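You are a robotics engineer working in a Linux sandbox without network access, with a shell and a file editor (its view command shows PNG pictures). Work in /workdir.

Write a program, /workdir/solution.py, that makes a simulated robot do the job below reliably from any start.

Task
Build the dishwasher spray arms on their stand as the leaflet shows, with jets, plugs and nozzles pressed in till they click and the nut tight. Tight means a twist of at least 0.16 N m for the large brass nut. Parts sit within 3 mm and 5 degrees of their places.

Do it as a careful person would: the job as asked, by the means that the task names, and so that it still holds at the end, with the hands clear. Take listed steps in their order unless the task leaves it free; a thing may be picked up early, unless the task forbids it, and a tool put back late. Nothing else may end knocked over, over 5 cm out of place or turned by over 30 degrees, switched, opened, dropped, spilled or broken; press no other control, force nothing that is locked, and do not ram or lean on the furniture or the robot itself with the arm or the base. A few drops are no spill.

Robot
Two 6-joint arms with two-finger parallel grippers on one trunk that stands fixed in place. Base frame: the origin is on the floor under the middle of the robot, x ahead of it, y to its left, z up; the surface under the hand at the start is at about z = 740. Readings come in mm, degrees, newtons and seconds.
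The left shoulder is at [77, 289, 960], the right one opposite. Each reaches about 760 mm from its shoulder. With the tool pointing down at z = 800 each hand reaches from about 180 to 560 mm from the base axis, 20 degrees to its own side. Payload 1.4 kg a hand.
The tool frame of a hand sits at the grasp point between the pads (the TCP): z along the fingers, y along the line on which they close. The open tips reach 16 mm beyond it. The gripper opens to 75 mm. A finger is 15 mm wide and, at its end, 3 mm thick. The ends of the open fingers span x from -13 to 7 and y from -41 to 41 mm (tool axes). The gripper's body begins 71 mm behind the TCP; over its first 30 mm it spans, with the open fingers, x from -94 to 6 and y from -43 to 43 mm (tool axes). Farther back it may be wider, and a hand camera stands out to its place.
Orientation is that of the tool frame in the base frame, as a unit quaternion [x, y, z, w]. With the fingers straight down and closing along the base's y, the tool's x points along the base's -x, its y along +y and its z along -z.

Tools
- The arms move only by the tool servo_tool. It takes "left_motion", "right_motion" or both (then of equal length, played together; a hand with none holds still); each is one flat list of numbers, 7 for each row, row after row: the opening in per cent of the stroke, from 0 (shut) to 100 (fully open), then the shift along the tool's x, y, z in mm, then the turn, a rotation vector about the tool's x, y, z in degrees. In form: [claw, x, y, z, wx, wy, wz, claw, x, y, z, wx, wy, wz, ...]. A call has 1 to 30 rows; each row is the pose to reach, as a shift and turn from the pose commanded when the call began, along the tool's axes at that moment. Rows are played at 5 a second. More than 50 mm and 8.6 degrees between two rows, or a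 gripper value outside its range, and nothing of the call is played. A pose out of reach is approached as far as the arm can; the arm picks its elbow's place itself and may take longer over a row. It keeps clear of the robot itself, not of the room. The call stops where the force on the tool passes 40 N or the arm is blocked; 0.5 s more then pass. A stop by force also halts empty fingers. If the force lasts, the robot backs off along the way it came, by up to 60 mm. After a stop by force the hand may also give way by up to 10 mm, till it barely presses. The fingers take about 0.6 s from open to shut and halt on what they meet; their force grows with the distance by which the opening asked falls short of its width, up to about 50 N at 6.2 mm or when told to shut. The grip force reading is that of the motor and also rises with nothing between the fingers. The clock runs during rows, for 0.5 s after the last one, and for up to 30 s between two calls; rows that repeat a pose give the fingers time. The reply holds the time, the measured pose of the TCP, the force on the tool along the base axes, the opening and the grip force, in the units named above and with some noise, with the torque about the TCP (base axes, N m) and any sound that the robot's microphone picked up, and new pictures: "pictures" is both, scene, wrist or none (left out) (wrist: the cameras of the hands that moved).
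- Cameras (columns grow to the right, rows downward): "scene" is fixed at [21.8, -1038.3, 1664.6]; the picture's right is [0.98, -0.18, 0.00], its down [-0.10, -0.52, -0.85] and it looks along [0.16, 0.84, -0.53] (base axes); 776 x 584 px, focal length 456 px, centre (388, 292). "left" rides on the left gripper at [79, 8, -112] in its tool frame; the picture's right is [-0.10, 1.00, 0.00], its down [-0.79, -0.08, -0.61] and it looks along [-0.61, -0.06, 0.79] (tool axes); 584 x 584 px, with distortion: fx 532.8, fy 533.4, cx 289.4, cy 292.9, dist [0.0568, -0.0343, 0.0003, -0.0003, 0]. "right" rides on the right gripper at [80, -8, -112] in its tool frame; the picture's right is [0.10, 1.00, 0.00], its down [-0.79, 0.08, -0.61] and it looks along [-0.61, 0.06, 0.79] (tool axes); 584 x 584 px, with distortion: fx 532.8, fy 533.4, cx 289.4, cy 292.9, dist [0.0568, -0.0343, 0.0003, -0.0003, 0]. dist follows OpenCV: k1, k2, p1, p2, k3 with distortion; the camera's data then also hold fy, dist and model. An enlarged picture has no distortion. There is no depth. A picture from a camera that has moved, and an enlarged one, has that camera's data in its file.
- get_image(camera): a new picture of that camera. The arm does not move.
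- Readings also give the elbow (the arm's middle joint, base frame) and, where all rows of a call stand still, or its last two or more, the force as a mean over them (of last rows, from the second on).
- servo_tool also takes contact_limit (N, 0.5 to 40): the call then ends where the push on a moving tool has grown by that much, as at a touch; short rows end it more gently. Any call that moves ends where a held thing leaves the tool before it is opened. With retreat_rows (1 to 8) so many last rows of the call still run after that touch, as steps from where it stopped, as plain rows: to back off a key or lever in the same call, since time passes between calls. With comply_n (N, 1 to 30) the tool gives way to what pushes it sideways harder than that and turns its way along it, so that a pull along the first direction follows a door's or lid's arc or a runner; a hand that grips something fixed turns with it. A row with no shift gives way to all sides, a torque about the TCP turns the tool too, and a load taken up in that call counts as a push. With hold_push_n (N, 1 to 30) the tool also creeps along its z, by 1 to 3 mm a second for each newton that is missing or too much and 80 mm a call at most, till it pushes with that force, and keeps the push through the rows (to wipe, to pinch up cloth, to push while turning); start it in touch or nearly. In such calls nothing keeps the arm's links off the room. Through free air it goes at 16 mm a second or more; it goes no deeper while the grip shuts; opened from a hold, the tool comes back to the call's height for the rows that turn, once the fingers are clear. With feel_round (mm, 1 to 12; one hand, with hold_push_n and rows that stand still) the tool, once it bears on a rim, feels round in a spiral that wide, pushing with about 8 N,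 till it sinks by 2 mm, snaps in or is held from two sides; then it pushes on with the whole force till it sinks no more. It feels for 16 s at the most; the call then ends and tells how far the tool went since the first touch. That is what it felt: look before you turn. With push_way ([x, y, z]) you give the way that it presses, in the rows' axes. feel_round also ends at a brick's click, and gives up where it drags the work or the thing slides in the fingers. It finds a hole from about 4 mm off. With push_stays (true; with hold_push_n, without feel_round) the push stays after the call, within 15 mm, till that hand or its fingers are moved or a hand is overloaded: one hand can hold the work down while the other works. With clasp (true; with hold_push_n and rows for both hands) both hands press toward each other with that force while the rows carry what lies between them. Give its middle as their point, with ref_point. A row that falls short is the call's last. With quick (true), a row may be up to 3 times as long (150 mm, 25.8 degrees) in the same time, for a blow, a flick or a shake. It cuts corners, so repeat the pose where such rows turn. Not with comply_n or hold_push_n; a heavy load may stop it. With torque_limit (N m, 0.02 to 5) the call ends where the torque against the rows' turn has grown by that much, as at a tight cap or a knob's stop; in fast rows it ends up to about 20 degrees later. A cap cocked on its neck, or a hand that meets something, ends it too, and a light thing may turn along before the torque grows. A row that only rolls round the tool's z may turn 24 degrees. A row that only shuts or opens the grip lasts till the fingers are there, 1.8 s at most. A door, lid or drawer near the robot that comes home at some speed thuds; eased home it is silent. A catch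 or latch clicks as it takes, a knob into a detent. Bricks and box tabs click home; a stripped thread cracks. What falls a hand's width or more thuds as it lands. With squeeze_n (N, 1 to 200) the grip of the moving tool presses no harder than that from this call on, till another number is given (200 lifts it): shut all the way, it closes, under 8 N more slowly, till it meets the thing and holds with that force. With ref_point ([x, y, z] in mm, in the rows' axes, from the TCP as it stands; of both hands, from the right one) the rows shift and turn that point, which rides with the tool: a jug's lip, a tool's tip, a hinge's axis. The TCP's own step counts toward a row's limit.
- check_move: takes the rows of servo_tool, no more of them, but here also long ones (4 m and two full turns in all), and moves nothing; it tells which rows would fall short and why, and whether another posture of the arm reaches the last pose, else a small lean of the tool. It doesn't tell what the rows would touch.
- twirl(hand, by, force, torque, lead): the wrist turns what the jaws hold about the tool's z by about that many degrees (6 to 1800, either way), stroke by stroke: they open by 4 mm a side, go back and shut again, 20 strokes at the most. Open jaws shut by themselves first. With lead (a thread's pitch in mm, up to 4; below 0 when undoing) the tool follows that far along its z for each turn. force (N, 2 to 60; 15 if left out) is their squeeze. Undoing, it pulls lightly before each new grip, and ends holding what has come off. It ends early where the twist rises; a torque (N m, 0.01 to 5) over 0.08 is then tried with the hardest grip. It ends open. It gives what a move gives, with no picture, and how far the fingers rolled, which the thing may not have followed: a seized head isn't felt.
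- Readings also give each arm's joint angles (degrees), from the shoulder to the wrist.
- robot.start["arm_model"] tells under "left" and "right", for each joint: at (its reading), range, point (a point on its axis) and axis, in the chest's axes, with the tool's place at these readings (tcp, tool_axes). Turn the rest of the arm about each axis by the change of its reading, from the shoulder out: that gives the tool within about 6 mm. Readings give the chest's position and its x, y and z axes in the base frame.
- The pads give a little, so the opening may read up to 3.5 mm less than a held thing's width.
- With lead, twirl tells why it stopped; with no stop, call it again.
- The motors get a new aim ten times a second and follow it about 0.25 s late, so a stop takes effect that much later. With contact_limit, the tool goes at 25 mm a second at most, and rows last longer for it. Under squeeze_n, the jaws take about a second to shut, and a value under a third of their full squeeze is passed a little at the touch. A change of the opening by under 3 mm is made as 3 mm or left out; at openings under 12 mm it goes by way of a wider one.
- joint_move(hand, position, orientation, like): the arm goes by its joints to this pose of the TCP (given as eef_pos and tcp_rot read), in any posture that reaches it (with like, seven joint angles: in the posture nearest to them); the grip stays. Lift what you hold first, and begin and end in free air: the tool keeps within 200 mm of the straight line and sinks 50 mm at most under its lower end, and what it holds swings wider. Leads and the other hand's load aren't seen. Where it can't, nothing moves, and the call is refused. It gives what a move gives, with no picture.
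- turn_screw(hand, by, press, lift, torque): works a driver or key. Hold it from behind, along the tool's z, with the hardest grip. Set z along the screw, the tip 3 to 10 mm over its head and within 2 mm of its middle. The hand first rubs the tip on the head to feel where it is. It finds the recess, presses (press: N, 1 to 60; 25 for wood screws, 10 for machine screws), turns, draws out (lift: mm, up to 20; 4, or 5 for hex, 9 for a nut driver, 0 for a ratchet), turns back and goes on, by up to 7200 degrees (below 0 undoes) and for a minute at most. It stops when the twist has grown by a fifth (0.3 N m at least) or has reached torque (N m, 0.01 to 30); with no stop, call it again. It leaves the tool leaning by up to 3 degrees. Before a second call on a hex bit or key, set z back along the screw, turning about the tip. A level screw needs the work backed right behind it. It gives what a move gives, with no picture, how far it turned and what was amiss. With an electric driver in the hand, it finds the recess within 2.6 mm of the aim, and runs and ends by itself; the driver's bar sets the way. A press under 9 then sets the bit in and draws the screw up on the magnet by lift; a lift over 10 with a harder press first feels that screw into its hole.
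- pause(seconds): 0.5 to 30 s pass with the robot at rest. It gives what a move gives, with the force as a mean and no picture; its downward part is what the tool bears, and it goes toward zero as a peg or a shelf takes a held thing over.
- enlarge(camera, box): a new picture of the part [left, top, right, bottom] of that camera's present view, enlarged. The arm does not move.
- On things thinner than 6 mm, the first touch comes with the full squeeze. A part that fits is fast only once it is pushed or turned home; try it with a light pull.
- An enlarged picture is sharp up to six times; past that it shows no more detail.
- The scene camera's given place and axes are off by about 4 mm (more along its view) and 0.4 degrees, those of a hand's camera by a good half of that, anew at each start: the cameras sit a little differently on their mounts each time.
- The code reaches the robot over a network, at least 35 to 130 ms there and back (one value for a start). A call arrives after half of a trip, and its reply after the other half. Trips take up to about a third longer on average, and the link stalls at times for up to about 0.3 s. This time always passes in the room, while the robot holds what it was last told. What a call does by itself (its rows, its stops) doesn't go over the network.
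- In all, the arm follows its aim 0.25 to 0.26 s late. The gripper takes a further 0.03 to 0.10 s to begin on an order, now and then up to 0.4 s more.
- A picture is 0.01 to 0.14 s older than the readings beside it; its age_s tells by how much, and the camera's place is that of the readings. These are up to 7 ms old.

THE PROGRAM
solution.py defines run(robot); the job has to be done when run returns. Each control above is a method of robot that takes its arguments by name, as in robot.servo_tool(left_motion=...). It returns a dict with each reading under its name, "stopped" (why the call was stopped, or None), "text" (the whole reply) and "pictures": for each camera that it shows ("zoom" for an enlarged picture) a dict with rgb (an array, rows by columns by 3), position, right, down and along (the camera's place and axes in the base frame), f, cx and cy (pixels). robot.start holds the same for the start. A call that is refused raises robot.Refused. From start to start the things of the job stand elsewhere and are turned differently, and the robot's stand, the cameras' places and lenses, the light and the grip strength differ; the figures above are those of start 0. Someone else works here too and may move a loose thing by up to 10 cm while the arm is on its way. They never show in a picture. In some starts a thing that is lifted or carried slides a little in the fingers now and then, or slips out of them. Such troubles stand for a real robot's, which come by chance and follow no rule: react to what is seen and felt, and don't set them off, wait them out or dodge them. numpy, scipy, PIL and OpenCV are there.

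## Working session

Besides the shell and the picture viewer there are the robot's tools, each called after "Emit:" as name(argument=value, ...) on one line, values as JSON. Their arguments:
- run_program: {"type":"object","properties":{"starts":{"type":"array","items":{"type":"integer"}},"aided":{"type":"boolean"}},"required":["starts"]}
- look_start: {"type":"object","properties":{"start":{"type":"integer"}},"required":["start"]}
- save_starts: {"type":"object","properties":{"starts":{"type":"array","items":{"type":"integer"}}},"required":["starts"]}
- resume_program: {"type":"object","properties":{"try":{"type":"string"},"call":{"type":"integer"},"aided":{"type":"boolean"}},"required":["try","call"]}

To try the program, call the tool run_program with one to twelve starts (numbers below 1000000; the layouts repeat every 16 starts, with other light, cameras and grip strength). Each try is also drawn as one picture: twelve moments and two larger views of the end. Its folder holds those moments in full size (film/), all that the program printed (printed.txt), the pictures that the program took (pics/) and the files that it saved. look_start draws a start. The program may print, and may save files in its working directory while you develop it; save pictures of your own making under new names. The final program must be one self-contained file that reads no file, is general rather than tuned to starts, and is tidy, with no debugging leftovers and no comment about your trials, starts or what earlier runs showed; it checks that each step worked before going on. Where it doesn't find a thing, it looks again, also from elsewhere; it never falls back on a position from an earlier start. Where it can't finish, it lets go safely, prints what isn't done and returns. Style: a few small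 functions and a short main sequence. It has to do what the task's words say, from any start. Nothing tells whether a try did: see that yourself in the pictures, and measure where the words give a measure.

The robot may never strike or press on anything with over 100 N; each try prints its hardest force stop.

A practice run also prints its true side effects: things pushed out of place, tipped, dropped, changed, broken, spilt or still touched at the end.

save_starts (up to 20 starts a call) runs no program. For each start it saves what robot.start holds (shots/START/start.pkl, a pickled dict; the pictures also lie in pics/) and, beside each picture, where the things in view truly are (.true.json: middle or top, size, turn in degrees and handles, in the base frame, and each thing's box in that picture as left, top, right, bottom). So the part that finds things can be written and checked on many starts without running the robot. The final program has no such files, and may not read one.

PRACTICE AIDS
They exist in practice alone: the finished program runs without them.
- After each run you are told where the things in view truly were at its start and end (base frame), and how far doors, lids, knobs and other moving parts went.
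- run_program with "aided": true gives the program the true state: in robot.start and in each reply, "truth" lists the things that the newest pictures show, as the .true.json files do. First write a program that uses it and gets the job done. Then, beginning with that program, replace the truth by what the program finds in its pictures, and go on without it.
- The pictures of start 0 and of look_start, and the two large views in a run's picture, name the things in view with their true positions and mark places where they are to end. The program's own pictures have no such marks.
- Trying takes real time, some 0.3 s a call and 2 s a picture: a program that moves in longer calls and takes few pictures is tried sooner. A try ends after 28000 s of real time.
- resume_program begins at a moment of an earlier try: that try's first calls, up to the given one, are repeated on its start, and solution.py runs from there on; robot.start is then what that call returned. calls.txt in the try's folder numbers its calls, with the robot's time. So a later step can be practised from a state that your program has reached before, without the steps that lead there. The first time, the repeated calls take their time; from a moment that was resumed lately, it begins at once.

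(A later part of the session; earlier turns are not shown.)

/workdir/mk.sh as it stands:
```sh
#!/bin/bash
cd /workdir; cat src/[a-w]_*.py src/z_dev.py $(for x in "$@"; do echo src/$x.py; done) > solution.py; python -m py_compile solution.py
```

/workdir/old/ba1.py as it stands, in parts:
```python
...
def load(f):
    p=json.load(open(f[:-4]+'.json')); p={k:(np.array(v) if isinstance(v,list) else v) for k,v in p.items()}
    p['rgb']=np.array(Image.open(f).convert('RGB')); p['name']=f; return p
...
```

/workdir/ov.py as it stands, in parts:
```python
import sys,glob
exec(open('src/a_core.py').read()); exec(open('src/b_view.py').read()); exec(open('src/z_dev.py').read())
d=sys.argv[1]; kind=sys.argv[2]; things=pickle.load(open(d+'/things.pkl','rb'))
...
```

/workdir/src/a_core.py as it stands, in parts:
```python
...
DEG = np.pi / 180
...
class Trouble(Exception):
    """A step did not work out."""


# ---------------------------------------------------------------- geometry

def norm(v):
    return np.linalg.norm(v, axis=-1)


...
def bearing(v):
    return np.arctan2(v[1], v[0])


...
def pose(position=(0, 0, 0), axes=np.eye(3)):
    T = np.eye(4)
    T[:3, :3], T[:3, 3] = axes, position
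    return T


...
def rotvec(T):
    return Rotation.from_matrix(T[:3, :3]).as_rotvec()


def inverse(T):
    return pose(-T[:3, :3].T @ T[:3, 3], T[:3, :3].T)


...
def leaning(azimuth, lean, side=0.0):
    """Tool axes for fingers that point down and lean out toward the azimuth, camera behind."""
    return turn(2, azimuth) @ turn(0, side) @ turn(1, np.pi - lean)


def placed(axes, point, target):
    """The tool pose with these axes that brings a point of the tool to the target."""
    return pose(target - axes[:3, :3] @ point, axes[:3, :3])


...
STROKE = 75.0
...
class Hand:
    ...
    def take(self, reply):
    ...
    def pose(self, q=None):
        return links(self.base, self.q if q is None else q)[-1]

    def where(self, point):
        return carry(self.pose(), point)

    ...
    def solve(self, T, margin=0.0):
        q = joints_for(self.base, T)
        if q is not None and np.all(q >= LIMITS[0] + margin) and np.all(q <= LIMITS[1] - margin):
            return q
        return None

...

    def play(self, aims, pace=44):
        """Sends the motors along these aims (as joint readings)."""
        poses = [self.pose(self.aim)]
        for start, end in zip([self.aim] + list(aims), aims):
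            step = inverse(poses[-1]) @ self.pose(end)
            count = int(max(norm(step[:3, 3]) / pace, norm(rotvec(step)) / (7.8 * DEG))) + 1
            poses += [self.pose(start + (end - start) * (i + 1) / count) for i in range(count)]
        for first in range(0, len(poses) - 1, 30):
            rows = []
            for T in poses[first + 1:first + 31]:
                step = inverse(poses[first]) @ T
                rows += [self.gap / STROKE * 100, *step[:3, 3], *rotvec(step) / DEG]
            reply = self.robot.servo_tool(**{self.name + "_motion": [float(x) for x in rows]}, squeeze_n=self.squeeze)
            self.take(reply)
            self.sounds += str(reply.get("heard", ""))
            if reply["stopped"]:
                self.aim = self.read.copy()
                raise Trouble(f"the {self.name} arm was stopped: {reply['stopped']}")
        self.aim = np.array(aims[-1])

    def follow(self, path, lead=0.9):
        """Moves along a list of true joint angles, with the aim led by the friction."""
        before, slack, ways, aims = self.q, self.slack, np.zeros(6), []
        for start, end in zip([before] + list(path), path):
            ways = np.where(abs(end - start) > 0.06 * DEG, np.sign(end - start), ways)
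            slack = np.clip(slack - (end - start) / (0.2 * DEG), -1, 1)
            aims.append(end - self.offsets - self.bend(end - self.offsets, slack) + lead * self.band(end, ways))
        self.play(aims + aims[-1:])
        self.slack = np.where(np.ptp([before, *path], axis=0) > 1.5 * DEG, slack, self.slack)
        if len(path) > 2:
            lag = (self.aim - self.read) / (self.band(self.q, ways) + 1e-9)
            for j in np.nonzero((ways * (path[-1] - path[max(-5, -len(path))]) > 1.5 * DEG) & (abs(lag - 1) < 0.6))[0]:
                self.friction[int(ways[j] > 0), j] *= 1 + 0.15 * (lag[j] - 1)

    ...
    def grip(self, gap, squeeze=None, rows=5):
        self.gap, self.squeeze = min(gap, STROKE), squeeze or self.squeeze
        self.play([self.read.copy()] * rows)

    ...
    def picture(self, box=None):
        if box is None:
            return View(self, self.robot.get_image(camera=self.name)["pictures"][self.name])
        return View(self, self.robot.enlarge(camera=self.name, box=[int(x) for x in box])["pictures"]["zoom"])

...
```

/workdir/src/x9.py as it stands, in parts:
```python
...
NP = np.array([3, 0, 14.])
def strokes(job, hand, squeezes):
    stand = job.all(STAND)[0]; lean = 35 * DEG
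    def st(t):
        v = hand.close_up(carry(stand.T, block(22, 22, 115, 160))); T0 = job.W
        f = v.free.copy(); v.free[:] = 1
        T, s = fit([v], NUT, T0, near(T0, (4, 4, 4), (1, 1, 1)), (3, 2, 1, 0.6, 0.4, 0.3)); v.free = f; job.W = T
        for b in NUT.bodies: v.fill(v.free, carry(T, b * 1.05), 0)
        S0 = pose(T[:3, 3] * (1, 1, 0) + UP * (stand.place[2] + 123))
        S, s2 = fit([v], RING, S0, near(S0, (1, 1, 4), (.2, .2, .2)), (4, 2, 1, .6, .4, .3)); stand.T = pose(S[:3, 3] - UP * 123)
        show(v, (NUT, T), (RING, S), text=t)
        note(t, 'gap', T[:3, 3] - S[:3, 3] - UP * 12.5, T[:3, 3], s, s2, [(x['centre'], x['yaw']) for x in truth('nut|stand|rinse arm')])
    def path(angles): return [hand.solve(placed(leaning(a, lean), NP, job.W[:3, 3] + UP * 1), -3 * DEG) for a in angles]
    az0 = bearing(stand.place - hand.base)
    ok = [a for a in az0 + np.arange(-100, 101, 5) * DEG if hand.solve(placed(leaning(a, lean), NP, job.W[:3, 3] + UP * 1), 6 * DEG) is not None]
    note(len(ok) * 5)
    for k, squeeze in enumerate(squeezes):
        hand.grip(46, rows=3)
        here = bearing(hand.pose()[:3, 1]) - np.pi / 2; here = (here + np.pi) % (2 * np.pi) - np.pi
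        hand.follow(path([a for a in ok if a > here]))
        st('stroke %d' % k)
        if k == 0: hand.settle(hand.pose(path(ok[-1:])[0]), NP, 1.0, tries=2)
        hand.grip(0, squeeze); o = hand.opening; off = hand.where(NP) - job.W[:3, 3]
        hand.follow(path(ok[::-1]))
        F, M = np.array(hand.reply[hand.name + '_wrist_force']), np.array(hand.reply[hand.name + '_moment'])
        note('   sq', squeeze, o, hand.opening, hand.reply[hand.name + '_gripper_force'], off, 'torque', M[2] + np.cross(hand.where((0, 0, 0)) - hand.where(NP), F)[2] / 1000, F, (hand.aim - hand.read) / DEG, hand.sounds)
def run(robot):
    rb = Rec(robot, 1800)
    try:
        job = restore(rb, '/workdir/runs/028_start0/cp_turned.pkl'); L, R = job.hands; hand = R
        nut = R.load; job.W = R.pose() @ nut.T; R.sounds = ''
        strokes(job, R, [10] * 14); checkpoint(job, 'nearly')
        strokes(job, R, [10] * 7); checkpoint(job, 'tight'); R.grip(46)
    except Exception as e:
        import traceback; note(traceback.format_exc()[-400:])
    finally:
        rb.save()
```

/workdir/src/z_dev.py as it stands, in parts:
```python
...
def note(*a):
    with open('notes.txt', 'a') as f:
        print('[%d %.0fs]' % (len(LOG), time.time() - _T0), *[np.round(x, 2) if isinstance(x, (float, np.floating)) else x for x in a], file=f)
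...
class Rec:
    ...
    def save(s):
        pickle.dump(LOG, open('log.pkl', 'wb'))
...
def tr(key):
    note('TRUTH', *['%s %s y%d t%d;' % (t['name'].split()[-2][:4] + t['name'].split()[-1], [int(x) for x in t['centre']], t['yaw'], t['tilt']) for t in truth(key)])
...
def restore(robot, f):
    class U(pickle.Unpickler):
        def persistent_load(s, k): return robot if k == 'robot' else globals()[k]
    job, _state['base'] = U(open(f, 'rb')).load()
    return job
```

```bash
cd /workdir; cat runs/029_start0/notes.txt | cut -c1-200
```

```text
[0 64s] 145
[3 76s] stroke 0 gap [0.29 0.25 8.43] [535.74 -77.78 882.41] 0.74 0.81 [([532.0, -80.0, 812.0], 69.0), ([532.0, -80.0, 850.0], -152.0)]
[7 92s]    sq 10 31.3 31.1 12.0 [0.15 0.08 0.63] torque 0.14 [-7.4 -8.  -0.1] [ 0.26  1.89 -2.34  2.19 -1.08  1.53] 
[10 97s] stroke 1 gap [0.87 0.22 7.84] [535.84 -77.46 881.92] 0.8 0.77 [([532.0, -80.0, 812.0], 69.0), ([532.0, -80.0, 850.0], -152.0)]
[12 107s]    sq 10 31.5 31.3 12.4 [-0.5   1.43  0.87] torque 0.19 [-7.2 -7.1 -0.4] [ 0.47  1.94 -2.07  2.12 -0.87  1.82] 
[15 113s] stroke 2 gap [0.88 0.32 7.34] [535.81 -77.64 881.54] 0.83 0.76 [([532.0, -80.0, 812.0], 69.0), ([532.0, -80.0, 850.0], -152.0)]
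[17 123s]    sq 10 31.5 31.3 12.6 [0.15 0.1  1.65] torque 0.16 [-7.2 -6.7  1. ] [ 0.44  1.66 -1.56  1.45 -1.4   1.7 ] 
[20 129s] stroke 3 gap [0.88 0.17 6.91] [535.91 -77.61 881.11] 0.85 0.76 [([532.0, -80.0, 812.0], 69.0), ([532.0, -80.0, 850.0], -152.0)]
[22 138s]    sq 10 31.5 31.5 13.6 [-0.29  1.19  1.  ] torque 0.19 [-7.5 -6.6  0.6] [ 0.56  1.86 -2.07  1.89 -1.32  1.78] 
[25 146s] stroke 4 gap [0.9  0.11 6.47] [535.64 -77.54 880.38] 0.8 0.78 [([532.0, -80.0, 812.0], 69.0), ([532.0, -80.0, 850.0], -152.0)]
[27 155s]    sq 10 31.5 31.5 13.0 [0.2  0.11 1.58] torque 0.17 [-6.2 -7.  -0.3] [ 0.39  1.93 -2.18  1.88 -1.13  1.7 ] 
[30 161s] stroke 5 gap [0.87 0.05 6.  ] [535.83 -77.77 879.91] 0.8 0.75 [([532.0, -80.0, 812.0], 69.0), ([532.0, -80.0, 850.0], -152.0)]
[32 170s]    sq 10 31.3 31.5 10.8 [ 0.08 -0.23  1.35] torque 0.14 [-7.7 -6.9  0.1] [ 0.47  1.15 -0.67  0.64 -1.6   1.91] 
[35 176s] stroke 6 gap [0.87 0.3  5.45] [535.81 -77.44 879.36] 0.82 0.78 [([532.0, -80.0, 812.0], 69.0), ([532.0, -80.0, 850.0], -152.0)]
[37 186s]    sq 10 31.1 30.8 11.2 [ 0.3  -0.24  1.32] torque 0.2 [-8.5 -6.8 -0.6] [ 0.4   1.96 -2.3   1.99 -1.26  1.53] 
[40 192s] stroke 7 gap [0.77 0.43 4.86] [535.56 -77.57 878.89] 0.81 0.75 [([532.0, -80.0, 812.0], 69.0), ([532.0, -80.0, 850.0], -152.0)]
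[42 203s]    sq 10 29.9 29.4 7.8 [ 0.44 -0.16  0.97] torque 0.15 [-8.1 -6.6  0.2] [ 0.42  1.75 -1.97  1.75 -1.25  1.45] 
[45 209s] stroke 8 gap [0.78 0.32 4.48] [535.53 -78.   878.45] 0.81 0.77 [([532.0, -80.0, 812.0], 69.0), ([532.0, -80.0, 850.0], -152.0)]
[47 220s]    sq 10 30.1 29.4 9.7 [0.48 0.51 3.5 ] torque 0.13 [-7.1 -6.8 -0.1] [ 0.36  2.25 -2.66  2.37 -1.15  1.7 ] 
[50 227s] stroke 9 gap [0.72 0.37 3.97] [535.58 -77.6  877.84] 0.75 0.77 [([532.0, -80.0, 812.0], 69.0), ([532.0, -80.0, 850.0], -152.0)]
[52 238s]    sq 10 30.1 29.4 10.4 [0.17 0.45 1.1 ] torque 0.16 [-7.2 -6.5 -0.3] [ 0.51  1.69 -1.79  1.76 -1.33  1.78] 
[55 244s] stroke 10 gap [0.81 0.46 3.39] [535.46 -77.81 877.45] 0.8 0.78 [([532.0, -80.0, 812.0], 69.0), ([532.0, -80.0, 850.0], -152.0)]
[57 255s]    sq 10 29.4 29.4 9.5 [0.18 0.58 1.97] torque 0.17 [-6.8 -6.9 -0.9] [ 0.38  2.05 -2.38  2.17 -1.04  1.61] 
[60 262s] stroke 11 gap [0.74 0.42 2.96] [535.62 -77.81 877.02] 0.83 0.76 [([532.0, -80.0, 812.0], 69.0), ([532.0, -80.0, 850.0], -152.0)]
[62 275s]    sq 10 29.4 29.4 9.7 [0.18 0.03 3.17] torque 0.19 [-7.7 -7.8  0.5] [ 0.47  1.88 -1.72  1.59 -1.51  2.11] 
[65 282s] stroke 12 gap [0.76 0.37 2.52] [535.44 -77.74 876.63] 0.84 0.82 [([532.0, -80.0, 812.0], 69.0), ([532.0, -80.0, 850.0], -152.0)]
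[67 295s]    sq 10 29.4 29.4 9.1 [-0.2  -0.83  1.92] torque 0.2 [-7.6 -6.8 -0.2] [ 0.33  1.67 -1.52  1.35 -1.23  1.71] 
[70 302s] stroke 13 gap [0.74 0.43 1.96] [535.3  -77.77 876.12] 0.79 0.84 [([532.0, -80.0, 812.0], 69.0), ([533.0, -79.0, 850.0], -152.0)]
[72 316s]    sq 10 29.7 29.4 9.1 [ 0.69 -1.49  0.99] torque 0.14 [-7.6 -6.7  0.2] [ 0.4   2.05 -2.59  2.19 -1.73  2.04] 
[72 316s] CHECKPOINT nearly call 457
[72 316s] 155
[75 323s] stroke 0 gap [0.8  0.31 1.63] [536.36 -77.6  875.75] 0.83 0.79 [([532.0, -80.0, 812.0], 69.0), ([533.0, -79.0, 850.0], -152.0)]
[79 338s]    sq 10 30.6 29.4 9.5 [0.05 0.53 1.88] torque 0.18 [-6.5 -6.4 -0.4] [ 0.4   1.76 -1.7   1.48 -1.43  1.78] 
[83 346s] stroke 1 gap [0.68 0.45 1.08] [536.56 -77.22 875.66] 0.78 0.78 [([532.0, -80.0, 812.0], 69.0), ([533.0, -79.0, 850.0], -152.0)]
[86 361s]    sq 10 31.3 29.2 12.1 [-0.1  -0.64 -0.18] torque 0.15 [-7.5 -6.4  0.3] [ 0.6   2.1  -2.79  2.3  -1.36  1.92] 
[90 368s] stroke 2 gap [0.73 0.14 0.7 ] [536.94 -77.23 875.09] 0.82 0.79 [([532.0, -80.0, 812.0], 69.0), ([533.0, -79.0, 850.0], -152.0)]
[93 383s]    sq 10 31.3 29.2 9.5 [0.15 0.72 1.31] torque 0.15 [-7.2 -6.9  0.3] [ 0.54  2.35 -3.13  2.58 -0.96  1.72] 
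[97 391s] stroke 3 gap [0.86 0.23 0.09] [536.75 -77.28 874.61] 0.77 0.82 [([532.0, -80.0, 812.0], 69.0), ([533.0, -79.0, 850.0], -152.0)]
[100 409s] STOP stopped in row 2 (right hand): the held thing left the tool; the commanded pose is now the measured one
[100 409s] TEXT stopped in row 2 (right hand): the held thing left the tool; the commanded pose is now the measured one
[100 409s]  ~~~~~~~~~~~^^^^^^^^^^^^^^^^
  File "solution.py", line 238, in follow
    self.play(aims + aims[-1:])
    ~~~~~~~~~^^^^^^^^^^^^^^^^^^
  File "solution.py", line 228, in play
    raise Trouble(f"the {self.name} arm was stopped: {reply['stopped']}")
<run_path>.Trouble: the right arm was stopped: stopped in row 2 (right hand): the held thing left the tool; the commanded pose is now the measured one
```

```bash
cd /workdir; python - <<'E'
import pickle,numpy as np
L=pickle.load(open('runs/029_start0/log.pkl','rb'))
for n,k,o in L[-9:]:
    print(n,len(k.get('right_motion',[]))//7,o['time_s'],o['right_eef_pos'],o['right_opening'],o['right_gripper_force'],o['right_wrist_force'],o['right_moment'],o.get('heard'))
print(L[-1][2]['text'])
E
ls runs/029_start0 runs/029_start0/film; cat runs/029_start0/printed.txt | tail -3
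```

```text
servo_tool 30 817.5 [528.8, -64.6, 895.4] 29.4 9.9 [-7.2, -7.6, 0.0] [0.02, 0.04, 0.12] None
servo_tool 2 818.6 [529.4, -64.2, 894.7] 29.2 9.5 [-7.2, -6.9, 0.3] [0.04, 0.13, 0.09] None
servo_tool 3 819.8 [530.1, -64.6, 895.7] 46.2 0.1 [1.3, 1.7, 0.7] [0.01, 0.02, 0.02] None
servo_tool 30 826.5 [537.7, -76.9, 894.4] 46.2 0.1 [-9.0, -1.6, -1.3] [-0.06, -0.12, -0.09] None
servo_tool 2 827.8 [534.5, -77.7, 893.5] 46.2 0.1 [-8.4, -1.7, -1.0] [-0.03, -0.06, -0.06] None
runs/029_start0:
calls.txt
cp_nearly.pkl
film
film.png
log.pkl
notes.txt
pics
printed.txt
solution.py
views

runs/029_start0/film:
00_507s.png
01_537s.png
02_565s.png
03_597s.png
04_630s.png
05_663s.png
06_663s.png
07_704s.png
08_746s.png
09_789s.png
10_837s.png
11_839s.pngTraceback (most recent call last):
  File "<stdin>", line 4, in <module>
KeyError: 'time_s'
```

View /workdir/runs/029_start0/film.png

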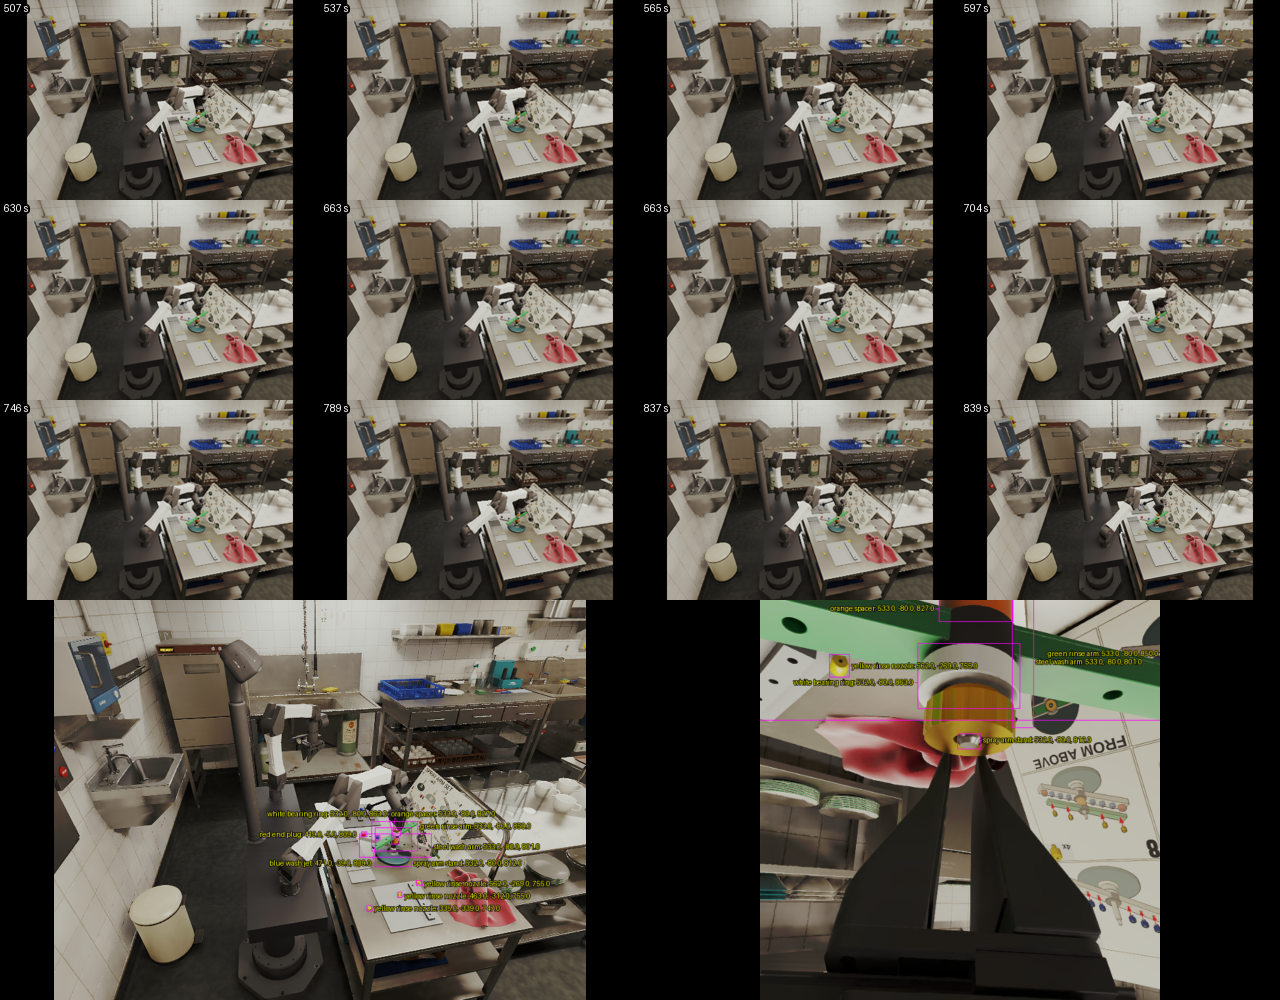

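```bash
cd /workdir; python - <<'E'
s=open('src/x9.py').read()
s=s.replace("for k, squeeze in enumerate(squeezes):","for k, (squeeze, n) in enumerate(squeezes):").replace("path([a for a in ok if a > here])","path([a for a in ok[:n] if a > here])").replace("path(ok[-1:])","path(ok[:n][-1:])").replace("path(ok[::-1])","path(ok[:n][::-1])")
s=s.replace("hand.grip(46, rows=3)","hand.grip(46, 200, rows=3)").replace("hand.grip(0, squeeze);","hand.grip(0, squeeze, 7);")
s=s.replace("""        hand.follow(path(ok[:n][::-1]))""","""        try: hand.follow(path(ok[:n][::-1]))
        except Trouble: pass
        note('   end off', (hand.where(NP) - job.W[:3, 3]) @ hand.pose()[:3, :3])""")
s=s[:s.index('def run')]
s+='''def run(robot):
    rb = Rec(robot, 1800)
    try:
        job = restore(rb, '/workdir/runs/029_start0/cp_nearly.pkl'); L, R = job.hands; hand = R
        strokes(job, R, [(10, 28)] * 2 + [(10, 10)] * 8 + [(15, 8)] * 2 + [(25, 8)] * 2 + [(200, 8)] * 2 + [(200, 4)]); R.grip(46)
    except Exception as e:
        import traceback; note(traceback.format_exc()[-400:])
    finally:
        rb.save()
'''
open('src/x9.py','w').write(s)
E
./mk.sh x4 x5 x6 x7 x8 x9
```

```text
(no output)
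```

Emit:
resume_program(try="029_start0", call=457, aided=true)

```text
start 0: the program ran to its end; ended at 934 s after 88 calls; force stops 0; side effects: none; picture: runs/030_start0/film.png
truly, at the start (base frame, mm): spray arm stand middle [532.0, -80.0, 812.0], turned 69.0 degrees; white bearing ring middle [462.0, -483.0, 745.0], turned -6.0 degrees; steel wash arm middle [388.0, -60.0, 765.0], turned -90.0 degrees; orange spacer middle [407.0, -417.0, 763.0], turned 139.0 degrees; green rinse arm middle [325.0, -60.0, 762.0], turned -90.0 degrees; white bearing ring middle [596.0, -492.0, 745.0], turned -46.0 degrees; blue wash jet middle [502.0, 267.0, 756.0], turned -151.0 degrees; red end plug middle [433.0, 153.0, 758.0], turned -26.0 degrees; red end plug middle [332.0, 195.0, 750.0], turned 69.0 degrees; yellow rinse nozzle middle [335.0, -339.0, 747.0], turned 101.0 degrees; yellow rinse nozzle middle [359.0, -438.0, 747.0], turned 58.0 degrees; yellow rinse nozzle middle [562.0, -270.0, 755.0], turned -163.0 degrees; yellow rinse nozzle middle [463.0, -312.0, 755.0], turned 164.0 degrees; large brass nut middle [471.0, -257.0, 755.0], turned 147.0 degrees; arm rest board middle [358.0, -60.0, 747.0], turned -90.0 degrees; wash jet board middle [471.0, 233.0, 750.0], turned -93.0 degrees
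truly, at the end (base frame, mm): spray arm stand middle [532.0, -80.0, 812.0], turned 69.0 degrees; steel wash arm middle [533.0, -80.0, 801.0], turned 147.0 degrees; orange spacer middle [533.0, -80.0, 827.0], turned 143.0 degrees; green rinse arm middle [532.0, -80.0, 850.0], turned -152.0 degrees; white bearing ring middle [532.0, -80.0, 863.0], turned 31.0 degrees; blue wash jet middle [471.0, -39.0, 809.0], turned -122.0 degrees; blue wash jet middle [468.0, 311.0, 756.0], turned -156.0 degrees; blue wash jet middle [401.0, 307.0, 756.0], turned -170.0 degrees; blue wash jet middle [368.0, 296.0, 748.0], turned -42.0 degrees; blue wash jet middle [566.0, 290.0, 756.0], turned -176.0 degrees; red end plug middle [419.0, -5.0, 809.0], turned 153.0 degrees; yellow rinse nozzle middle [335.0, -339.0, 747.0], turned 101.0 degrees; yellow rinse nozzle middle [562.0, -269.0, 755.0], turned -163.0 degrees; yellow rinse nozzle middle [463.0, -312.0, 755.0], turned 164.0 degrees; large brass nut middle [532.0, -80.0, 875.0], turned -176.0 degrees; arm rest board middle [358.0, -60.0, 747.0], turned -90.0 degrees
```

```bash
cd /workdir; cat runs/030_start0/notes.txt | sed 's/\[532.0, -80.0, 812.0\]//; s/\[533.0, -79.0, 850.0\]//' | cut -c1-170
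```

```text
[0 257s] 155
[3 266s] stroke 0 gap [0.67 0.36 1.54] [534.66 -77.98 875.36] 0.8 0.86 [(, 69.0), (, -152.0), ([532.0, -80.0, 877.0], -66.0)]
[7 288s]    end off [-1.21 -0.12 -0.68]
[7 288s]    sq 10 30.1 29.4 9.7 [ 0.14 -0.13  2.51] torque 0.12 [-6.9 -6.7  0. ] [ 0.38  1.91 -1.88  1.85 -1.13  1.68] 
[10 297s] stroke 1 gap [0.64 0.6  0.96] [534.58 -77.92 874.82] 0.78 0.85 [(, 69.0), (, -152.0), ([532.0, -80.0, 877.0], 154.0)]
[12 315s]    end off [-0.8  -0.23 -1.35]
[12 315s]    sq 10 29.2 29.4 10.9 [ 0.14 -0.9   2.4 ] torque 0.18 [-8.2 -7.  -0.5] [ 0.37  2.19 -2.31  2.17 -1.31  1.98] 
[15 320s] stroke 2 gap [0.41 0.32 0.42] [534.9  -77.7  875.52] 0.82 0.8 [(, 69.0), (, -152.0), ([532.0, -80.0, 876.0], 19.0)]
[17 332s]    end off [ 3.73 -0.85  2.43]
[17 332s]    sq 10 29.4 29.4 10.5 [-2.56 -0.91 -5.23] torque 0.17 [-6.7 -7.1  0.3] [ 0.38  1.82 -2.76  2.46 -1.84  1.72] 
[20 338s] stroke 3 gap [0.17 0.58 0.32] [534.42 -77.99 875.42] 0.8 0.83 [(, 69.0), (, -152.0), ([532.0, -80.0, 876.0], -26.0)]
[22 350s]    end off [ 2.79 -0.02  1.44]
[22 350s]    sq 10 29.4 29.4 10.1 [-1.98  0.25 -2.75] torque 0.19 [-7.3 -6.5 -0.1] [ 0.32  1.88 -2.65  2.62 -1.7   1.73] 
[25 356s] stroke 4 gap [0.27 0.32 0.17] [534.71 -78.05 875.02] 0.85 0.84 [(, 69.0), (, -152.0), ([532.0, -80.0, 876.0], -71.0)]
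[27 364s]    end off [ 4.15 -0.52  0.37]
[27 364s]    sq 10 29.4 29.4 8.9 [-4.02 -0.81 -3.1 ] torque 0.21 [-7.5 -7.2 -1. ] [ 0.2   2.05 -3.    2.69 -1.94  1.8 ] 
[30 373s] stroke 5 gap [ 0.49  0.61 -0.08] [534.61 -78.22 874.94] 0.79 0.84 [(, 69.0), (, -152.0), ([532.0, -80.0, 876.0], -116.0)]
[32 382s]    end off [ 1.84 -0.04  1.14]
[32 382s]    sq 10 29.4 29.4 10.3 [-1.27 -0.22 -1.89] torque 0.14 [-5.7 -6.4 -0.1] [ 0.35  1.86 -2.54  2.63 -1.69  1.69] 
[35 388s] stroke 6 gap [ 0.53  0.64 -0.21] [534.79 -78.07 874.87] 0.8 0.84 [(, 69.0), ([533.0, -80.0, 850.0], -152.0), ([532.0, -80.0, 875.0], -161.0)]
[37 398s]    end off [-2.24 -0.13  3.92]
[37 398s]    sq 10 29.4 31.5 9.7 [-1.11 -0.65 -3.13] torque 0.17 [-6.9 -6.2 -0.3] [ 0.64  1.03 -1.26  1.85 -0.91  1.49] 
[40 403s] stroke 7 gap [ 0.51  0.65 -0.21] [534.74 -78.05 874.87] 0.82 0.83 [(, 69.0), ([533.0, -80.0, 850.0], -152.0), ([532.0, -80.0, 875.0], -176.0)]
[42 413s]    end off [-1.59 -0.34  3.69]
[42 413s]    sq 10 31.3 31.3 11.5 [-1.02 -0.87 -3.58] torque 0.17 [-9.8 -8.9 -0.9] [ 0.71  1.53 -2.29  2.61 -1.25  1.36] 
[45 419s] stroke 8 gap [ 0.56  0.66 -0.24] [534.95 -78.14 874.77] 0.82 0.82 [(, 69.0), ([532.0, -80.0, 850.0], -152.0), ([532.0, -80.0, 875.0], -176.0)]
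[47 429s]    end off [0.11 0.02 2.38]
[47 429s]    sq 10 31.3 31.3 8.5 [-1.99 -1.03 -4.09] torque 0.17 [-2.7 -3.7  0.1] [ 0.53  1.44 -2.15  2.51 -1.41  1.48] 
[50 435s] stroke 9 gap [ 0.52  0.65 -0.21] [534.81 -77.91 874.58] 0.83 0.86 [(, 69.0), ([532.0, -80.0, 850.0], -152.0), ([532.0, -80.0, 875.0], -176.0)]
[52 445s]    end off [ 8.76 -0.98 -3.22]
[52 445s]    sq 10 31.3 29.9 6.1 [-2.88 -0.76 -2.84] torque 0.17 [-8.4 -6.7  0.1] [-0.14  2.01 -2.99  2.32 -2.81  1.2 ] 
[55 451s] stroke 10 gap [ 0.38  0.65 -0.07] [534.91 -78.   874.93] 0.74 0.88 [(, 69.0), ([532.0, -80.0, 850.0], -152.0), ([532.0, -80.0, 875.0], -176.0)]
[57 461s]    end off [-3.06 -0.04  0.98]
[57 461s]    sq 15 29.9 31.3 14.5 [-0.81 -0.86 -1.8 ] torque 0.18 [-3.5 -4.4 -1.8] [ 0.65  2.23 -3.2   3.36 -1.21  2.02] 
[60 466s] stroke 11 gap [ 0.4   0.63 -0.06] [535.19 -78.09 874.76] 0.75 0.88 [(, 69.0), ([532.0, -80.0, 850.0], -152.0), ([532.0, -80.0, 875.0], -176.0)]
[62 477s]    end off [-2.44 -0.43  2.55]
[62 477s]    sq 15 30.1 31.3 16.7 [-0.47 -0.92 -2.42] torque 0.2 [-6.7 -8.  -0.6] [ 0.54  1.52 -2.35  2.64 -0.7   1.76] 
[65 483s] stroke 12 gap [ 0.29  0.66 -0.01] [534.88 -77.98 874.91] 0.73 0.89 [(, 69.0), ([533.0, -80.0, 850.0], -152.0), ([532.0, -80.0, 875.0], -176.0)]
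[67 492s]    end off [ 0.94 -0.51 -0.02]
[67 492s]    sq 25 29.7 31.1 25.4 [-0.75 -0.54 -1.66] torque 0.23 [-6.4 -6.4 -0.2] [ 0.51  1.42 -1.88  2.08 -1.9   2.01] 
[70 497s] stroke 13 gap [ 0.35  0.64 -0.05] [535.13 -77.99 874.95] 0.72 0.9 [(, 69.0), ([533.0, -80.0, 850.0], -152.0), ([532.0, -80.0, 875.0], -176.0)]
[72 507s]    end off [ 0.63 -0.57  0.94]
[72 507s]    sq 25 29.9 30.8 25.7 [-1.34 -0.57 -2.37] torque 0.2 [-7.8 -6.9  0. ] [ 0.5   1.38 -2.05  2.26 -1.69  2.03] 
[75 513s] stroke 14 gap [ 0.41  0.62 -0.07] [535.05 -78.24 875.03] 0.74 0.88 [(, 69.0), ([533.0, -80.0, 850.0], -152.0), ([532.0, -80.0, 875.0], -176.0)]
[77 522s]    end off [ 1.62 -0.36 -0.95]
[77 522s]    sq 200 29.4 30.6 49.4 [-0.68 -0.51 -1.21] torque 0.27 [-7.6 -7.3 -0.3] [ 0.34  1.44 -1.96  2.14 -1.93  2.45] 
[80 528s] stroke 15 gap [ 0.33  0.65 -0.02] [534.87 -78.25 874.83] 0.73 0.88 [(, 69.0), ([532.0, -80.0, 850.0], -152.0), ([532.0, -80.0, 875.0], -176.0)]
[82 539s]    end off [1.54 0.08 0.34]
[82 539s]    sq 200 29.7 30.6 50.1 [-0.52 -0.35 -2.29] torque 0.31 [-7.8 -7.4  0.4] [ 0.39  0.82 -1.09  1.61 -1.89  2.36] 
[85 543s] stroke 16 gap [ 0.53  0.62 -0.14] [535.2  -77.87 875.04] 0.83 0.85 [(, 69.0), ([532.0, -80.0, 850.0], -152.0), ([532.0, -80.0, 875.0], -176.0)]
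[87 551s]    end off [ 1.1  -1.11 -0.52]
[87 551s]    sq 200 30.6 30.6 50.0 [-1.3   0.38 -0.88] torque 0.28 [-7.  -7.5 -0.3] [ 0.3   2.05 -3.31  3.02 -1.65  2.26] 
```

```bash
cd /workdir; python - <<'E'
s=open('src/x9.py').read()
s=s[:s.index('def run')]
s+='''def run(robot):
    rb = Rec(robot, 1800)
    try:
        job = restore(rb, '/workdir/runs/029_start0/cp_nearly.pkl'); L, R = job.hands; hand = R
        R.take(rb.start); R.aim = R.read.copy(); job.W = pose((535, -78, 874.8)); R.gap = 46
        def path(angles): return [hand.solve(placed(leaning(a, 35 * DEG), NP, job.W[:3, 3]), -3 * DEG) for a in angles]
        az0 = bearing(job.W[:3, 3] - hand.base) + 20 * DEG
        for squeeze in (None, 20, 200):
            hand.grip(46, 200); hand.follow(path([az0 + 10 * DEG])); hand.follow(path([az0]))
            if squeeze: hand.grip(0, squeeze, 7)
            for k in range(0, 60, 4 if squeeze else 20):
                hand.follow(path([az0 - (k + 2) * DEG, az0 - (k + 4) * DEG]))
                F, M = np.array(hand.reply[hand.name + '_wrist_force']), np.array(hand.reply[hand.name + '_moment'])
                note(squeeze, k, (bearing(hand.pose()[:3, 1]) - np.pi / 2 - az0) / DEG % 360 - 360, hand.opening, 'torque', M[2] + np.cross(hand.where((0, 0, 0)) - hand.where(NP), F)[2] / 1000, (hand.aim - hand.read)[3:] / DEG, (hand.where(NP) - job.W[:3, 3]) @ hand.pose()[:3, :3], hand.sounds)
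            hand.grip(46, 200); hand.picture(); tr('nut|stand')
    except Exception as e:
        import traceback; note(traceback.format_exc()[-400:])
    finally:
        rb.save()
'''
open('src/x9.py','w').write(s)
E
./mk.sh x4 x5 x6 x7 x8 x9; grep -n "" runs/030_start0/calls.txt | sed -n '500,503p'
```

```text
500:500 856.0 s servo_tool
501:501 858.8 s servo_tool
502:502 859.0 s enlarge
503:503 861.2 s servo_tool
```

Emit:
resume_program(try="030_start0", call=497, aided=true)

```text
start 0: the program ran to its end; ended at 880 s after 21 calls; force stops 0; side effects: none; picture: runs/031_start0/film.png
truly, at the start (base frame, mm): spray arm stand middle [532.0, -80.0, 812.0], turned 69.0 degrees; white bearing ring middle [462.0, -483.0, 745.0], turned -6.0 degrees; steel wash arm middle [388.0, -60.0, 765.0], turned -90.0 degrees; orange spacer middle [407.0, -417.0, 763.0], turned 139.0 degrees; green rinse arm middle [325.0, -60.0, 762.0], turned -90.0 degrees; white bearing ring middle [596.0, -492.0, 745.0], turned -46.0 degrees; blue wash jet middle [502.0, 267.0, 756.0], turned -151.0 degrees; red end plug middle [433.0, 153.0, 758.0], turned -26.0 degrees; red end plug middle [332.0, 195.0, 750.0], turned 69.0 degrees; yellow rinse nozzle middle [335.0, -339.0, 747.0], turned 101.0 degrees; yellow rinse nozzle middle [359.0, -438.0, 747.0], turned 58.0 degrees; yellow rinse nozzle middle [562.0, -270.0, 755.0], turned -163.0 degrees; yellow rinse nozzle middle [463.0, -312.0, 755.0], turned 164.0 degrees; large brass nut middle [471.0, -257.0, 755.0], turned 147.0 degrees; arm rest board middle [358.0, -60.0, 747.0], turned -90.0 degrees; wash jet board middle [471.0, 233.0, 750.0], turned -93.0 degrees
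truly, at the end (base frame, mm): spray arm stand middle [532.0, -80.0, 812.0], turned 69.0 degrees; steel wash arm middle [533.0, -80.0, 801.0], turned 147.0 degrees; orange spacer middle [533.0, -80.0, 827.0], turned 143.0 degrees; green rinse arm middle [533.0, -80.0, 850.0], turned -152.0 degrees; white bearing ring middle [532.0, -80.0, 863.0], turned 31.0 degrees; blue wash jet middle [468.0, 311.0, 756.0], turned -156.0 degrees; blue wash jet middle [401.0, 307.0, 756.0], turned -170.0 degrees; blue wash jet middle [368.0, 296.0, 748.0], turned -42.0 degrees; blue wash jet middle [566.0, 290.0, 756.0], turned -176.0 degrees; red end plug middle [419.0, -5.0, 809.0], turned 153.0 degrees; red end plug middle [332.0, 195.0, 750.0], turned 69.0 degrees; yellow rinse nozzle middle [335.0, -339.0, 747.0], turned 101.0 degrees; yellow rinse nozzle middle [562.0, -269.0, 755.0], turned -163.0 degrees; yellow rinse nozzle middle [463.0, -312.0, 755.0], turned 164.0 degrees; large brass nut middle [532.0, -80.0, 875.0], turned -176.0 degrees; arm rest board middle [358.0, -60.0, 747.0], turned -90.0 degrees
```

```bash
cd /workdir; cat runs/031_start0/notes.txt | cut -c1-170
```

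```text
[4 155s] None 0 -3.4 46.2 torque 0.12 [-1.52 -2.59  2.03] [-6.73 -1.68 -7.04] 
[5 156s] None 20 -23.5 46.2 torque 0.1 [ 1.   -2.22  1.86] [-6.42 -0.18 -7.58] 
[6 157s] None 40 -43.39 46.2 torque 0.13 [ 2.27 -2.24  1.99] [-12.07   1.82 -10.4 ] 
[8 159s] TRUTH armstand [532, -80, 812] y69 t0; brasnut [532, -80, 875] y-176 t0;
[13 166s] 20 0 -3.35 7.4 torque 0.14 [-2.02 -2.9   1.83] [-7.76  0.03 -8.8 ] 
[14 168s] 20 4 -7.2 7.4 torque 0.13 [-1.65 -2.96  1.97] [-8.04  0.03 -8.87] 
[15 170s] 20 8 -11.12 7.1 torque 0.13 [-1.54 -3.3   1.96] [-8.01  0.18 -8.91] 
[16 173s] 20 12 -15.33 7.1 torque 0.12 [ 0.09 -2.74  1.84] [-8.45  0.26 -8.6 ] 
[17 175s] 20 16 -19.33 7.4 torque 0.15 [ 1.68 -2.3   2.  ] [-6.93  0.   -8.54] 
[18 177s] 20 20 -23.08 7.4 torque 0.14 [ 1.6  -2.42  2.27] [-6.87 -0.12 -8.64] 
[19 179s] 20 24 -27.31 7.4 torque 0.14 [ 1.83 -2.67  1.93] [-7.13  0.2  -8.54] 
[20 182s] 20 28 -31.4 7.4 torque 0.15 [ 2.03 -2.35  1.93] [-7.15  0.13 -8.09] 
[21 183s] STOP stopped in row 3 (right hand): the held thing left the tool; the commanded pose is now the measured one
[21 183s] TEXT stopped in row 3 (right hand): the held thing left the tool; the commanded pose is now the measured one
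[21 183s] ^^^^^^^^^^^^^^^^^^^^^^^^^^^^
  File "solution.py", line 238, in follow
    self.play(aims + aims[-1:])
    ~~~~~~~~~^^^^^^^^^^^^^^^^^^
  File "solution.py", line 228, in play
    raise Trouble(f"the {self.name} arm was stopped: {reply['stopped']}")
<run_path>.Trouble: the right arm was stopped: stopped in row 3 (right hand): the held thing left the tool; the commanded pose is now the measured one
```

```bash
cd /workdir; sed -i 's/R.aim = R.read.copy(); job.W/R.aim = R.read + np.array([0.64, 1.03, -1.26, 1.85, -0.91, 1.49]) * DEG; job.W/' src/x9.py; ./mk.sh x4 x5 x6 x7 x8 x9
```

```text
(no output)
```

Emit:
resume_program(try="030_start0", call=494, aided=true)

```text
start 0: the program ran to its end; ended at 847 s after 2 calls; force stops 0; side effects: none; picture: runs/032_start0/film.png
truly, at the start (base frame, mm): spray arm stand middle [532.0, -80.0, 812.0], turned 69.0 degrees; white bearing ring middle [462.0, -483.0, 745.0], turned -6.0 degrees; steel wash arm middle [388.0, -60.0, 765.0], turned -90.0 degrees; orange spacer middle [407.0, -417.0, 763.0], turned 139.0 degrees; green rinse arm middle [325.0, -60.0, 762.0], turned -90.0 degrees; white bearing ring middle [596.0, -492.0, 745.0], turned -46.0 degrees; blue wash jet middle [502.0, 267.0, 756.0], turned -151.0 degrees; red end plug middle [433.0, 153.0, 758.0], turned -26.0 degrees; red end plug middle [332.0, 195.0, 750.0], turned 69.0 degrees; yellow rinse nozzle middle [335.0, -339.0, 747.0], turned 101.0 degrees; yellow rinse nozzle middle [359.0, -438.0, 747.0], turned 58.0 degrees; yellow rinse nozzle middle [562.0, -270.0, 755.0], turned -163.0 degrees; yellow rinse nozzle middle [463.0, -312.0, 755.0], turned 164.0 degrees; large brass nut middle [471.0, -257.0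, 755.0], turned 147.0 degrees; arm rest board middle [358.0, -60.0, 747.0], turned -90.0 degrees; wash jet board middle [471.0, 233.0, 750.0], turned -93.0 degrees
truly, at the end (base frame, mm): spray arm stand middle [532.0, -80.0, 812.0], turned 69.0 degrees; steel wash arm middle [533.0, -80.0, 801.0], turned 147.0 degrees; orange spacer middle [533.0, -80.0, 827.0], turned 143.0 degrees; green rinse arm middle [533.0, -80.0, 850.0], turned -152.0 degrees; white bearing ring middle [532.0, -80.0, 863.0], turned 31.0 degrees; blue wash jet middle [468.0, 311.0, 756.0], turned -156.0 degrees; blue wash jet middle [401.0, 307.0, 756.0], turned -170.0 degrees; blue wash jet middle [368.0, 296.0, 748.0], turned -42.0 degrees; blue wash jet middle [566.0, 290.0, 756.0], turned -176.0 degrees; red end plug middle [419.0, -5.0, 809.0], turned 153.0 degrees; yellow rinse nozzle middle [335.0, -339.0, 747.0], turned 101.0 degrees; yellow rinse nozzle middle [562.0, -269.0, 755.0], turned -163.0 degrees; yellow rinse nozzle middle [463.0, -312.0, 755.0], turned 164.0 degrees; large brass nut middle [532.0, -80.0, 875.0], turned -176.0 degrees; arm rest board middle [358.0, -60.0, 747.0], turned -90.0 degrees; spray arm leaflet middle [755.0, 11.0, 873.0], turned -88.0 degrees
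```

```bash
cd /workdir; cat runs/032_start0/notes.txt | cut -c1-170
```

```text
[1 136s] ool(**{self.name + "_motion": [float(x) for x in rows]}, squeeze_n=self.squeeze)
  File "solution.py", line 932, in f
    o = getattr(s.r, n)(**k)
           ~~~~~~~~~~~~^^
Refused: row 13 steps farther than a row can; nothing moved
```

```bash
cd /workdir; python - <<'E'
s=open('src/a_core.py').read()
a=s.index('    def play('); b=s.index('    def follow(')
s=s[:a]+'''    def play(self, aims):
        """Sends the motors along these aims (as joint readings), in rows that are short enough."""
        aims = list(aims)
        while aims:
            origin, rows = inverse(self.pose(self.aim)), [np.zeros(6)]
            while aims and len(rows) <= 30 and norm(rows[-1][3:]) < 160:
                for share in 0.8 ** np.arange(30):
                    step = origin @ self.pose(self.aim + (aims[0] - self.aim) * share)
                    row = np.r_[step[:3, 3], rotvec(step) / DEG]
                    if norm((row - rows[-1])[:3]) < 46 and norm((row - rows[-1])[3:]) < 8.2:
                        break
                rows.append(row)
                self.aim = aims.pop(0) if share == 1 else self.aim + (aims[0] - self.aim) * share
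            motion = [float(x) for row in rows[1:] for x in (self.gap / STROKE * 100, *row)]
            self.take(self.robot.servo_tool(**{self.name + "_motion": motion}, squeeze_n=self.squeeze))
            self.sounds += str(self.reply.get("heard", ""))
            if self.reply["stopped"]:
                self.aim = self.read.copy()
                raise Stopped(f"the {self.name} arm was {self.reply['stopped']}")

'''+s[b:]
s=s.replace('''    """A step did not work out."""
''','''    """A step did not work out."""


class Stopped(Trouble):
    """The robot ended a move early."""
''')
open('src/a_core.py','w').write(s)
E
./mk.sh x4 x5 x6 x7 x8 x9
```

```text
(no output)
```

Emit:
resume_program(try="030_start0", call=494, aided=true)

```text
start 0: the program ran to its end; ended at 916 s after 50 calls; force stops 0; side effects: none; picture: runs/033_start0/film.png
truly, at the start (base frame, mm): spray arm stand middle [532.0, -80.0, 812.0], turned 69.0 degrees; white bearing ring middle [462.0, -483.0, 745.0], turned -6.0 degrees; steel wash arm middle [388.0, -60.0, 765.0], turned -90.0 degrees; orange spacer middle [407.0, -417.0, 763.0], turned 139.0 degrees; green rinse arm middle [325.0, -60.0, 762.0], turned -90.0 degrees; white bearing ring middle [596.0, -492.0, 745.0], turned -46.0 degrees; blue wash jet middle [502.0, 267.0, 756.0], turned -151.0 degrees; red end plug middle [433.0, 153.0, 758.0], turned -26.0 degrees; red end plug middle [332.0, 195.0, 750.0], turned 69.0 degrees; yellow rinse nozzle middle [335.0, -339.0, 747.0], turned 101.0 degrees; yellow rinse nozzle middle [359.0, -438.0, 747.0], turned 58.0 degrees; yellow rinse nozzle middle [562.0, -270.0, 755.0], turned -163.0 degrees; yellow rinse nozzle middle [463.0, -312.0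, 755.0], turned 164.0 degrees; large brass nut middle [471.0, -257.0, 755.0], turned 147.0 degrees; arm rest board middle [358.0, -60.0, 747.0], turned -90.0 degrees; wash jet board middle [471.0, 233.0, 750.0], turned -93.0 degrees
truly, at the end (base frame, mm): spray arm stand middle [532.0, -80.0, 812.0], turned 68.0 degrees; steel wash arm middle [533.0, -80.0, 801.0], turned 146.0 degrees; orange spacer middle [532.0, -80.0, 827.0], turned 142.0 degrees; green rinse arm middle [532.0, -80.0, 850.0], turned -153.0 degrees; white bearing ring middle [531.0, -80.0, 863.0], turned 30.0 degrees; blue wash jet middle [471.0, -38.0, 809.0], turned -123.0 degrees; blue wash jet middle [468.0, 311.0, 756.0], turned -156.0 degrees; blue wash jet middle [401.0, 307.0, 756.0], turned -170.0 degrees; blue wash jet middle [368.0, 296.0, 748.0], turned -42.0 degrees; blue wash jet middle [566.0, 290.0, 756.0], turned -176.0 degrees; red end plug middle [420.0, -4.0, 809.0], turned 152.0 degrees; red end plug middle [332.0, 195.0, 750.0], turned 69.0 degrees; yellow rinse nozzle middle [335.0, -339.0, 747.0], turned 101.0 degrees; yellow rinse nozzle middle [562.0, -269.0, 755.0], turned -163.0 degrees; yellow rinse nozzle middle [463.0, -312.0, 755.0], turned 164.0 degrees; large brass nut middle [532.0, -80.0, 875.0], turned -177.0 degrees
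```

```bash
cd /workdir; cat runs/033_start0/notes.txt | cut -c1-170
```

```text
[4 15s] None 0 -4.27 46.2 torque 0.15 [-1.3  -1.29  1.33] [ 2.5  -0.65  1.52] 
[5 17s] None 20 -24.44 46.2 torque 0.12 [ 0.42 -1.23  1.16] [ 2.38 -1.21  0.14] 
[6 18s] None 40 -44.5 46.2 torque 0.13 [ 1.4  -1.35  1.09] [ 0.03 -1.09  0.74] 
[8 20s] TRUTH armstand [532, -80, 812] y69 t0; brasnut [532, -80, 875] y-176 t0;
[13 29s] 20 0 -3.92 31.3 torque 0.25 [-1.4  -1.4   1.53] [0.87 0.37 1.12] 
[14 31s] 20 4 -7.83 30.8 torque 0.16 [-0.52 -1.67  1.57] [-0.15  0.    1.64] 
[15 34s] 20 8 -12.06 30.4 torque 0.14 [-0.73 -1.49  1.36] [-0.55 -0.11  2.25] 
[16 38s] 20 12 -16.57 29.7 torque 0.07 [-0.19 -1.25  0.84] [-1.88  0.2   2.88] 
[17 40s] 20 16 -19.28 29.4 torque 0.28 [ 1.93 -1.9   2.1 ] [-1.58  0.36  2.68] 
[18 43s] 20 20 -22.61 29.7 torque 0.47 [ 1.73 -2.02  2.86] [-0.93  0.    1.79] 
[19 45s] 20 24 -26.77 30.1 torque 0.45 [ 1.62 -1.85  2.74] [ 0.56 -0.04  1.83] 
[20 48s] 20 28 -30.52 30.6 torque 0.47 [ 1.92 -2.26  2.93] [ 1.29 -0.25  1.51] 
[21 51s] 20 32 -34.91 31.1 torque 0.42 [ 1.44 -1.91  2.57] [ 2.28 -0.42  1.05] 
[22 54s] 20 36 -39.06 31.3 torque 0.37 [ 2.16 -1.68  2.46] [ 2.52 -0.6   0.75] 
[23 56s] 20 40 -43.48 31.3 torque 0.29 [ 1.34 -1.43  2.  ] [ 3.19 -0.67  0.47] 
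[24 58s] 20 44 -47.59 31.1 torque 0.26 [ 0.94 -1.68  1.8 ] [ 3.65 -0.88  0.16] 
[25 61s] 20 48 -51.73 30.8 torque 0.19 [ 0.77 -1.73  1.6 ] [ 3.52 -0.83 -0.37] 
[26 63s] 20 52 -55.83 30.4 torque 0.17 [ 0.68 -1.67  1.48] [ 3.6  -1.05 -0.73] 
[27 65s] 20 56 -60.0 29.9 torque 0.08 [ 0.69 -1.99  1.25] [ 3.44 -1.22 -0.93] 
[29 69s] TRUTH armstand [532, -80, 812] y69 t0; brasnut [532, -80, 875] y-176 t0;
[34 79s] 200 0 -3.18 30.8 torque 0.36 [-1.08 -1.71  2.32] [2.24 0.3  1.37] 
[35 82s] 200 4 -7.69 30.4 torque 0.23 [-0.55 -1.47  1.77] [0.94 0.17 2.07] 
[36 84s] 200 8 -12.27 29.9 torque 0.06 [-0.94 -1.4   1.16] [0.55 0.03 2.38] 
[37 87s] 200 12 -16.81 29.2 torque 0.06 [-0.81 -1.15  0.64] [1.43 0.13 2.12] 
[38 90s] 200 16 -18.7 29.0 torque 0.52 [-0.82 -2.2   2.7 ] [1.69 0.17 2.  ] 
[39 93s] 200 20 -20.84 29.0 torque 0.87 [ 1.36 -2.83  4.56] [2.3  0.35 1.71] 
[40 96s] 200 24 -23.94 29.2 torque 1.02 [ 1.71 -2.96  5.54] [2.66 0.15 1.55] 
[41 99s] 200 28 -28.04 29.9 torque 0.87 [ 1.69 -2.94  5.44] [ 4.12 -0.22  1.08] 
[42 101s] 200 32 -32.78 30.6 torque 0.82 [ 1.46 -2.7   4.67] [ 4.79 -0.39  0.8 ] 
[43 104s] 200 36 -37.2 30.8 torque 0.69 [ 1.27 -2.61  4.25] [ 4.47 -0.66  0.7 ] 
[44 106s] 200 40 -42.17 31.1 torque 0.56 [ 1.16 -2.43  3.3 ] [ 3.43 -0.78  1.52] 
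[45 109s] 200 44 -47.02 30.8 torque 0.44 [ 1.02 -1.99  2.51] [ 2.77 -0.95  2.01] 
[46 111s] 200 48 -51.62 30.6 torque 0.31 [ 2.16 -1.53  2.  ] [ 1.7  -1.05  2.2 ] 
[47 114s] 200 52 -56.02 30.1 torque 0.22 [ 2.26 -1.19  1.68] [ 0.79 -0.94  2.83] 
[48 116s] 200 56 -60.8 29.4 torque -0.03 [ 2.05 -0.89  0.96] [-0.13 -1.23  3.47] 
[50 119s] TRUTH armstand [532, -80, 812] y68 t0; brasnut [532, -80, 875] y-177 t0;
```

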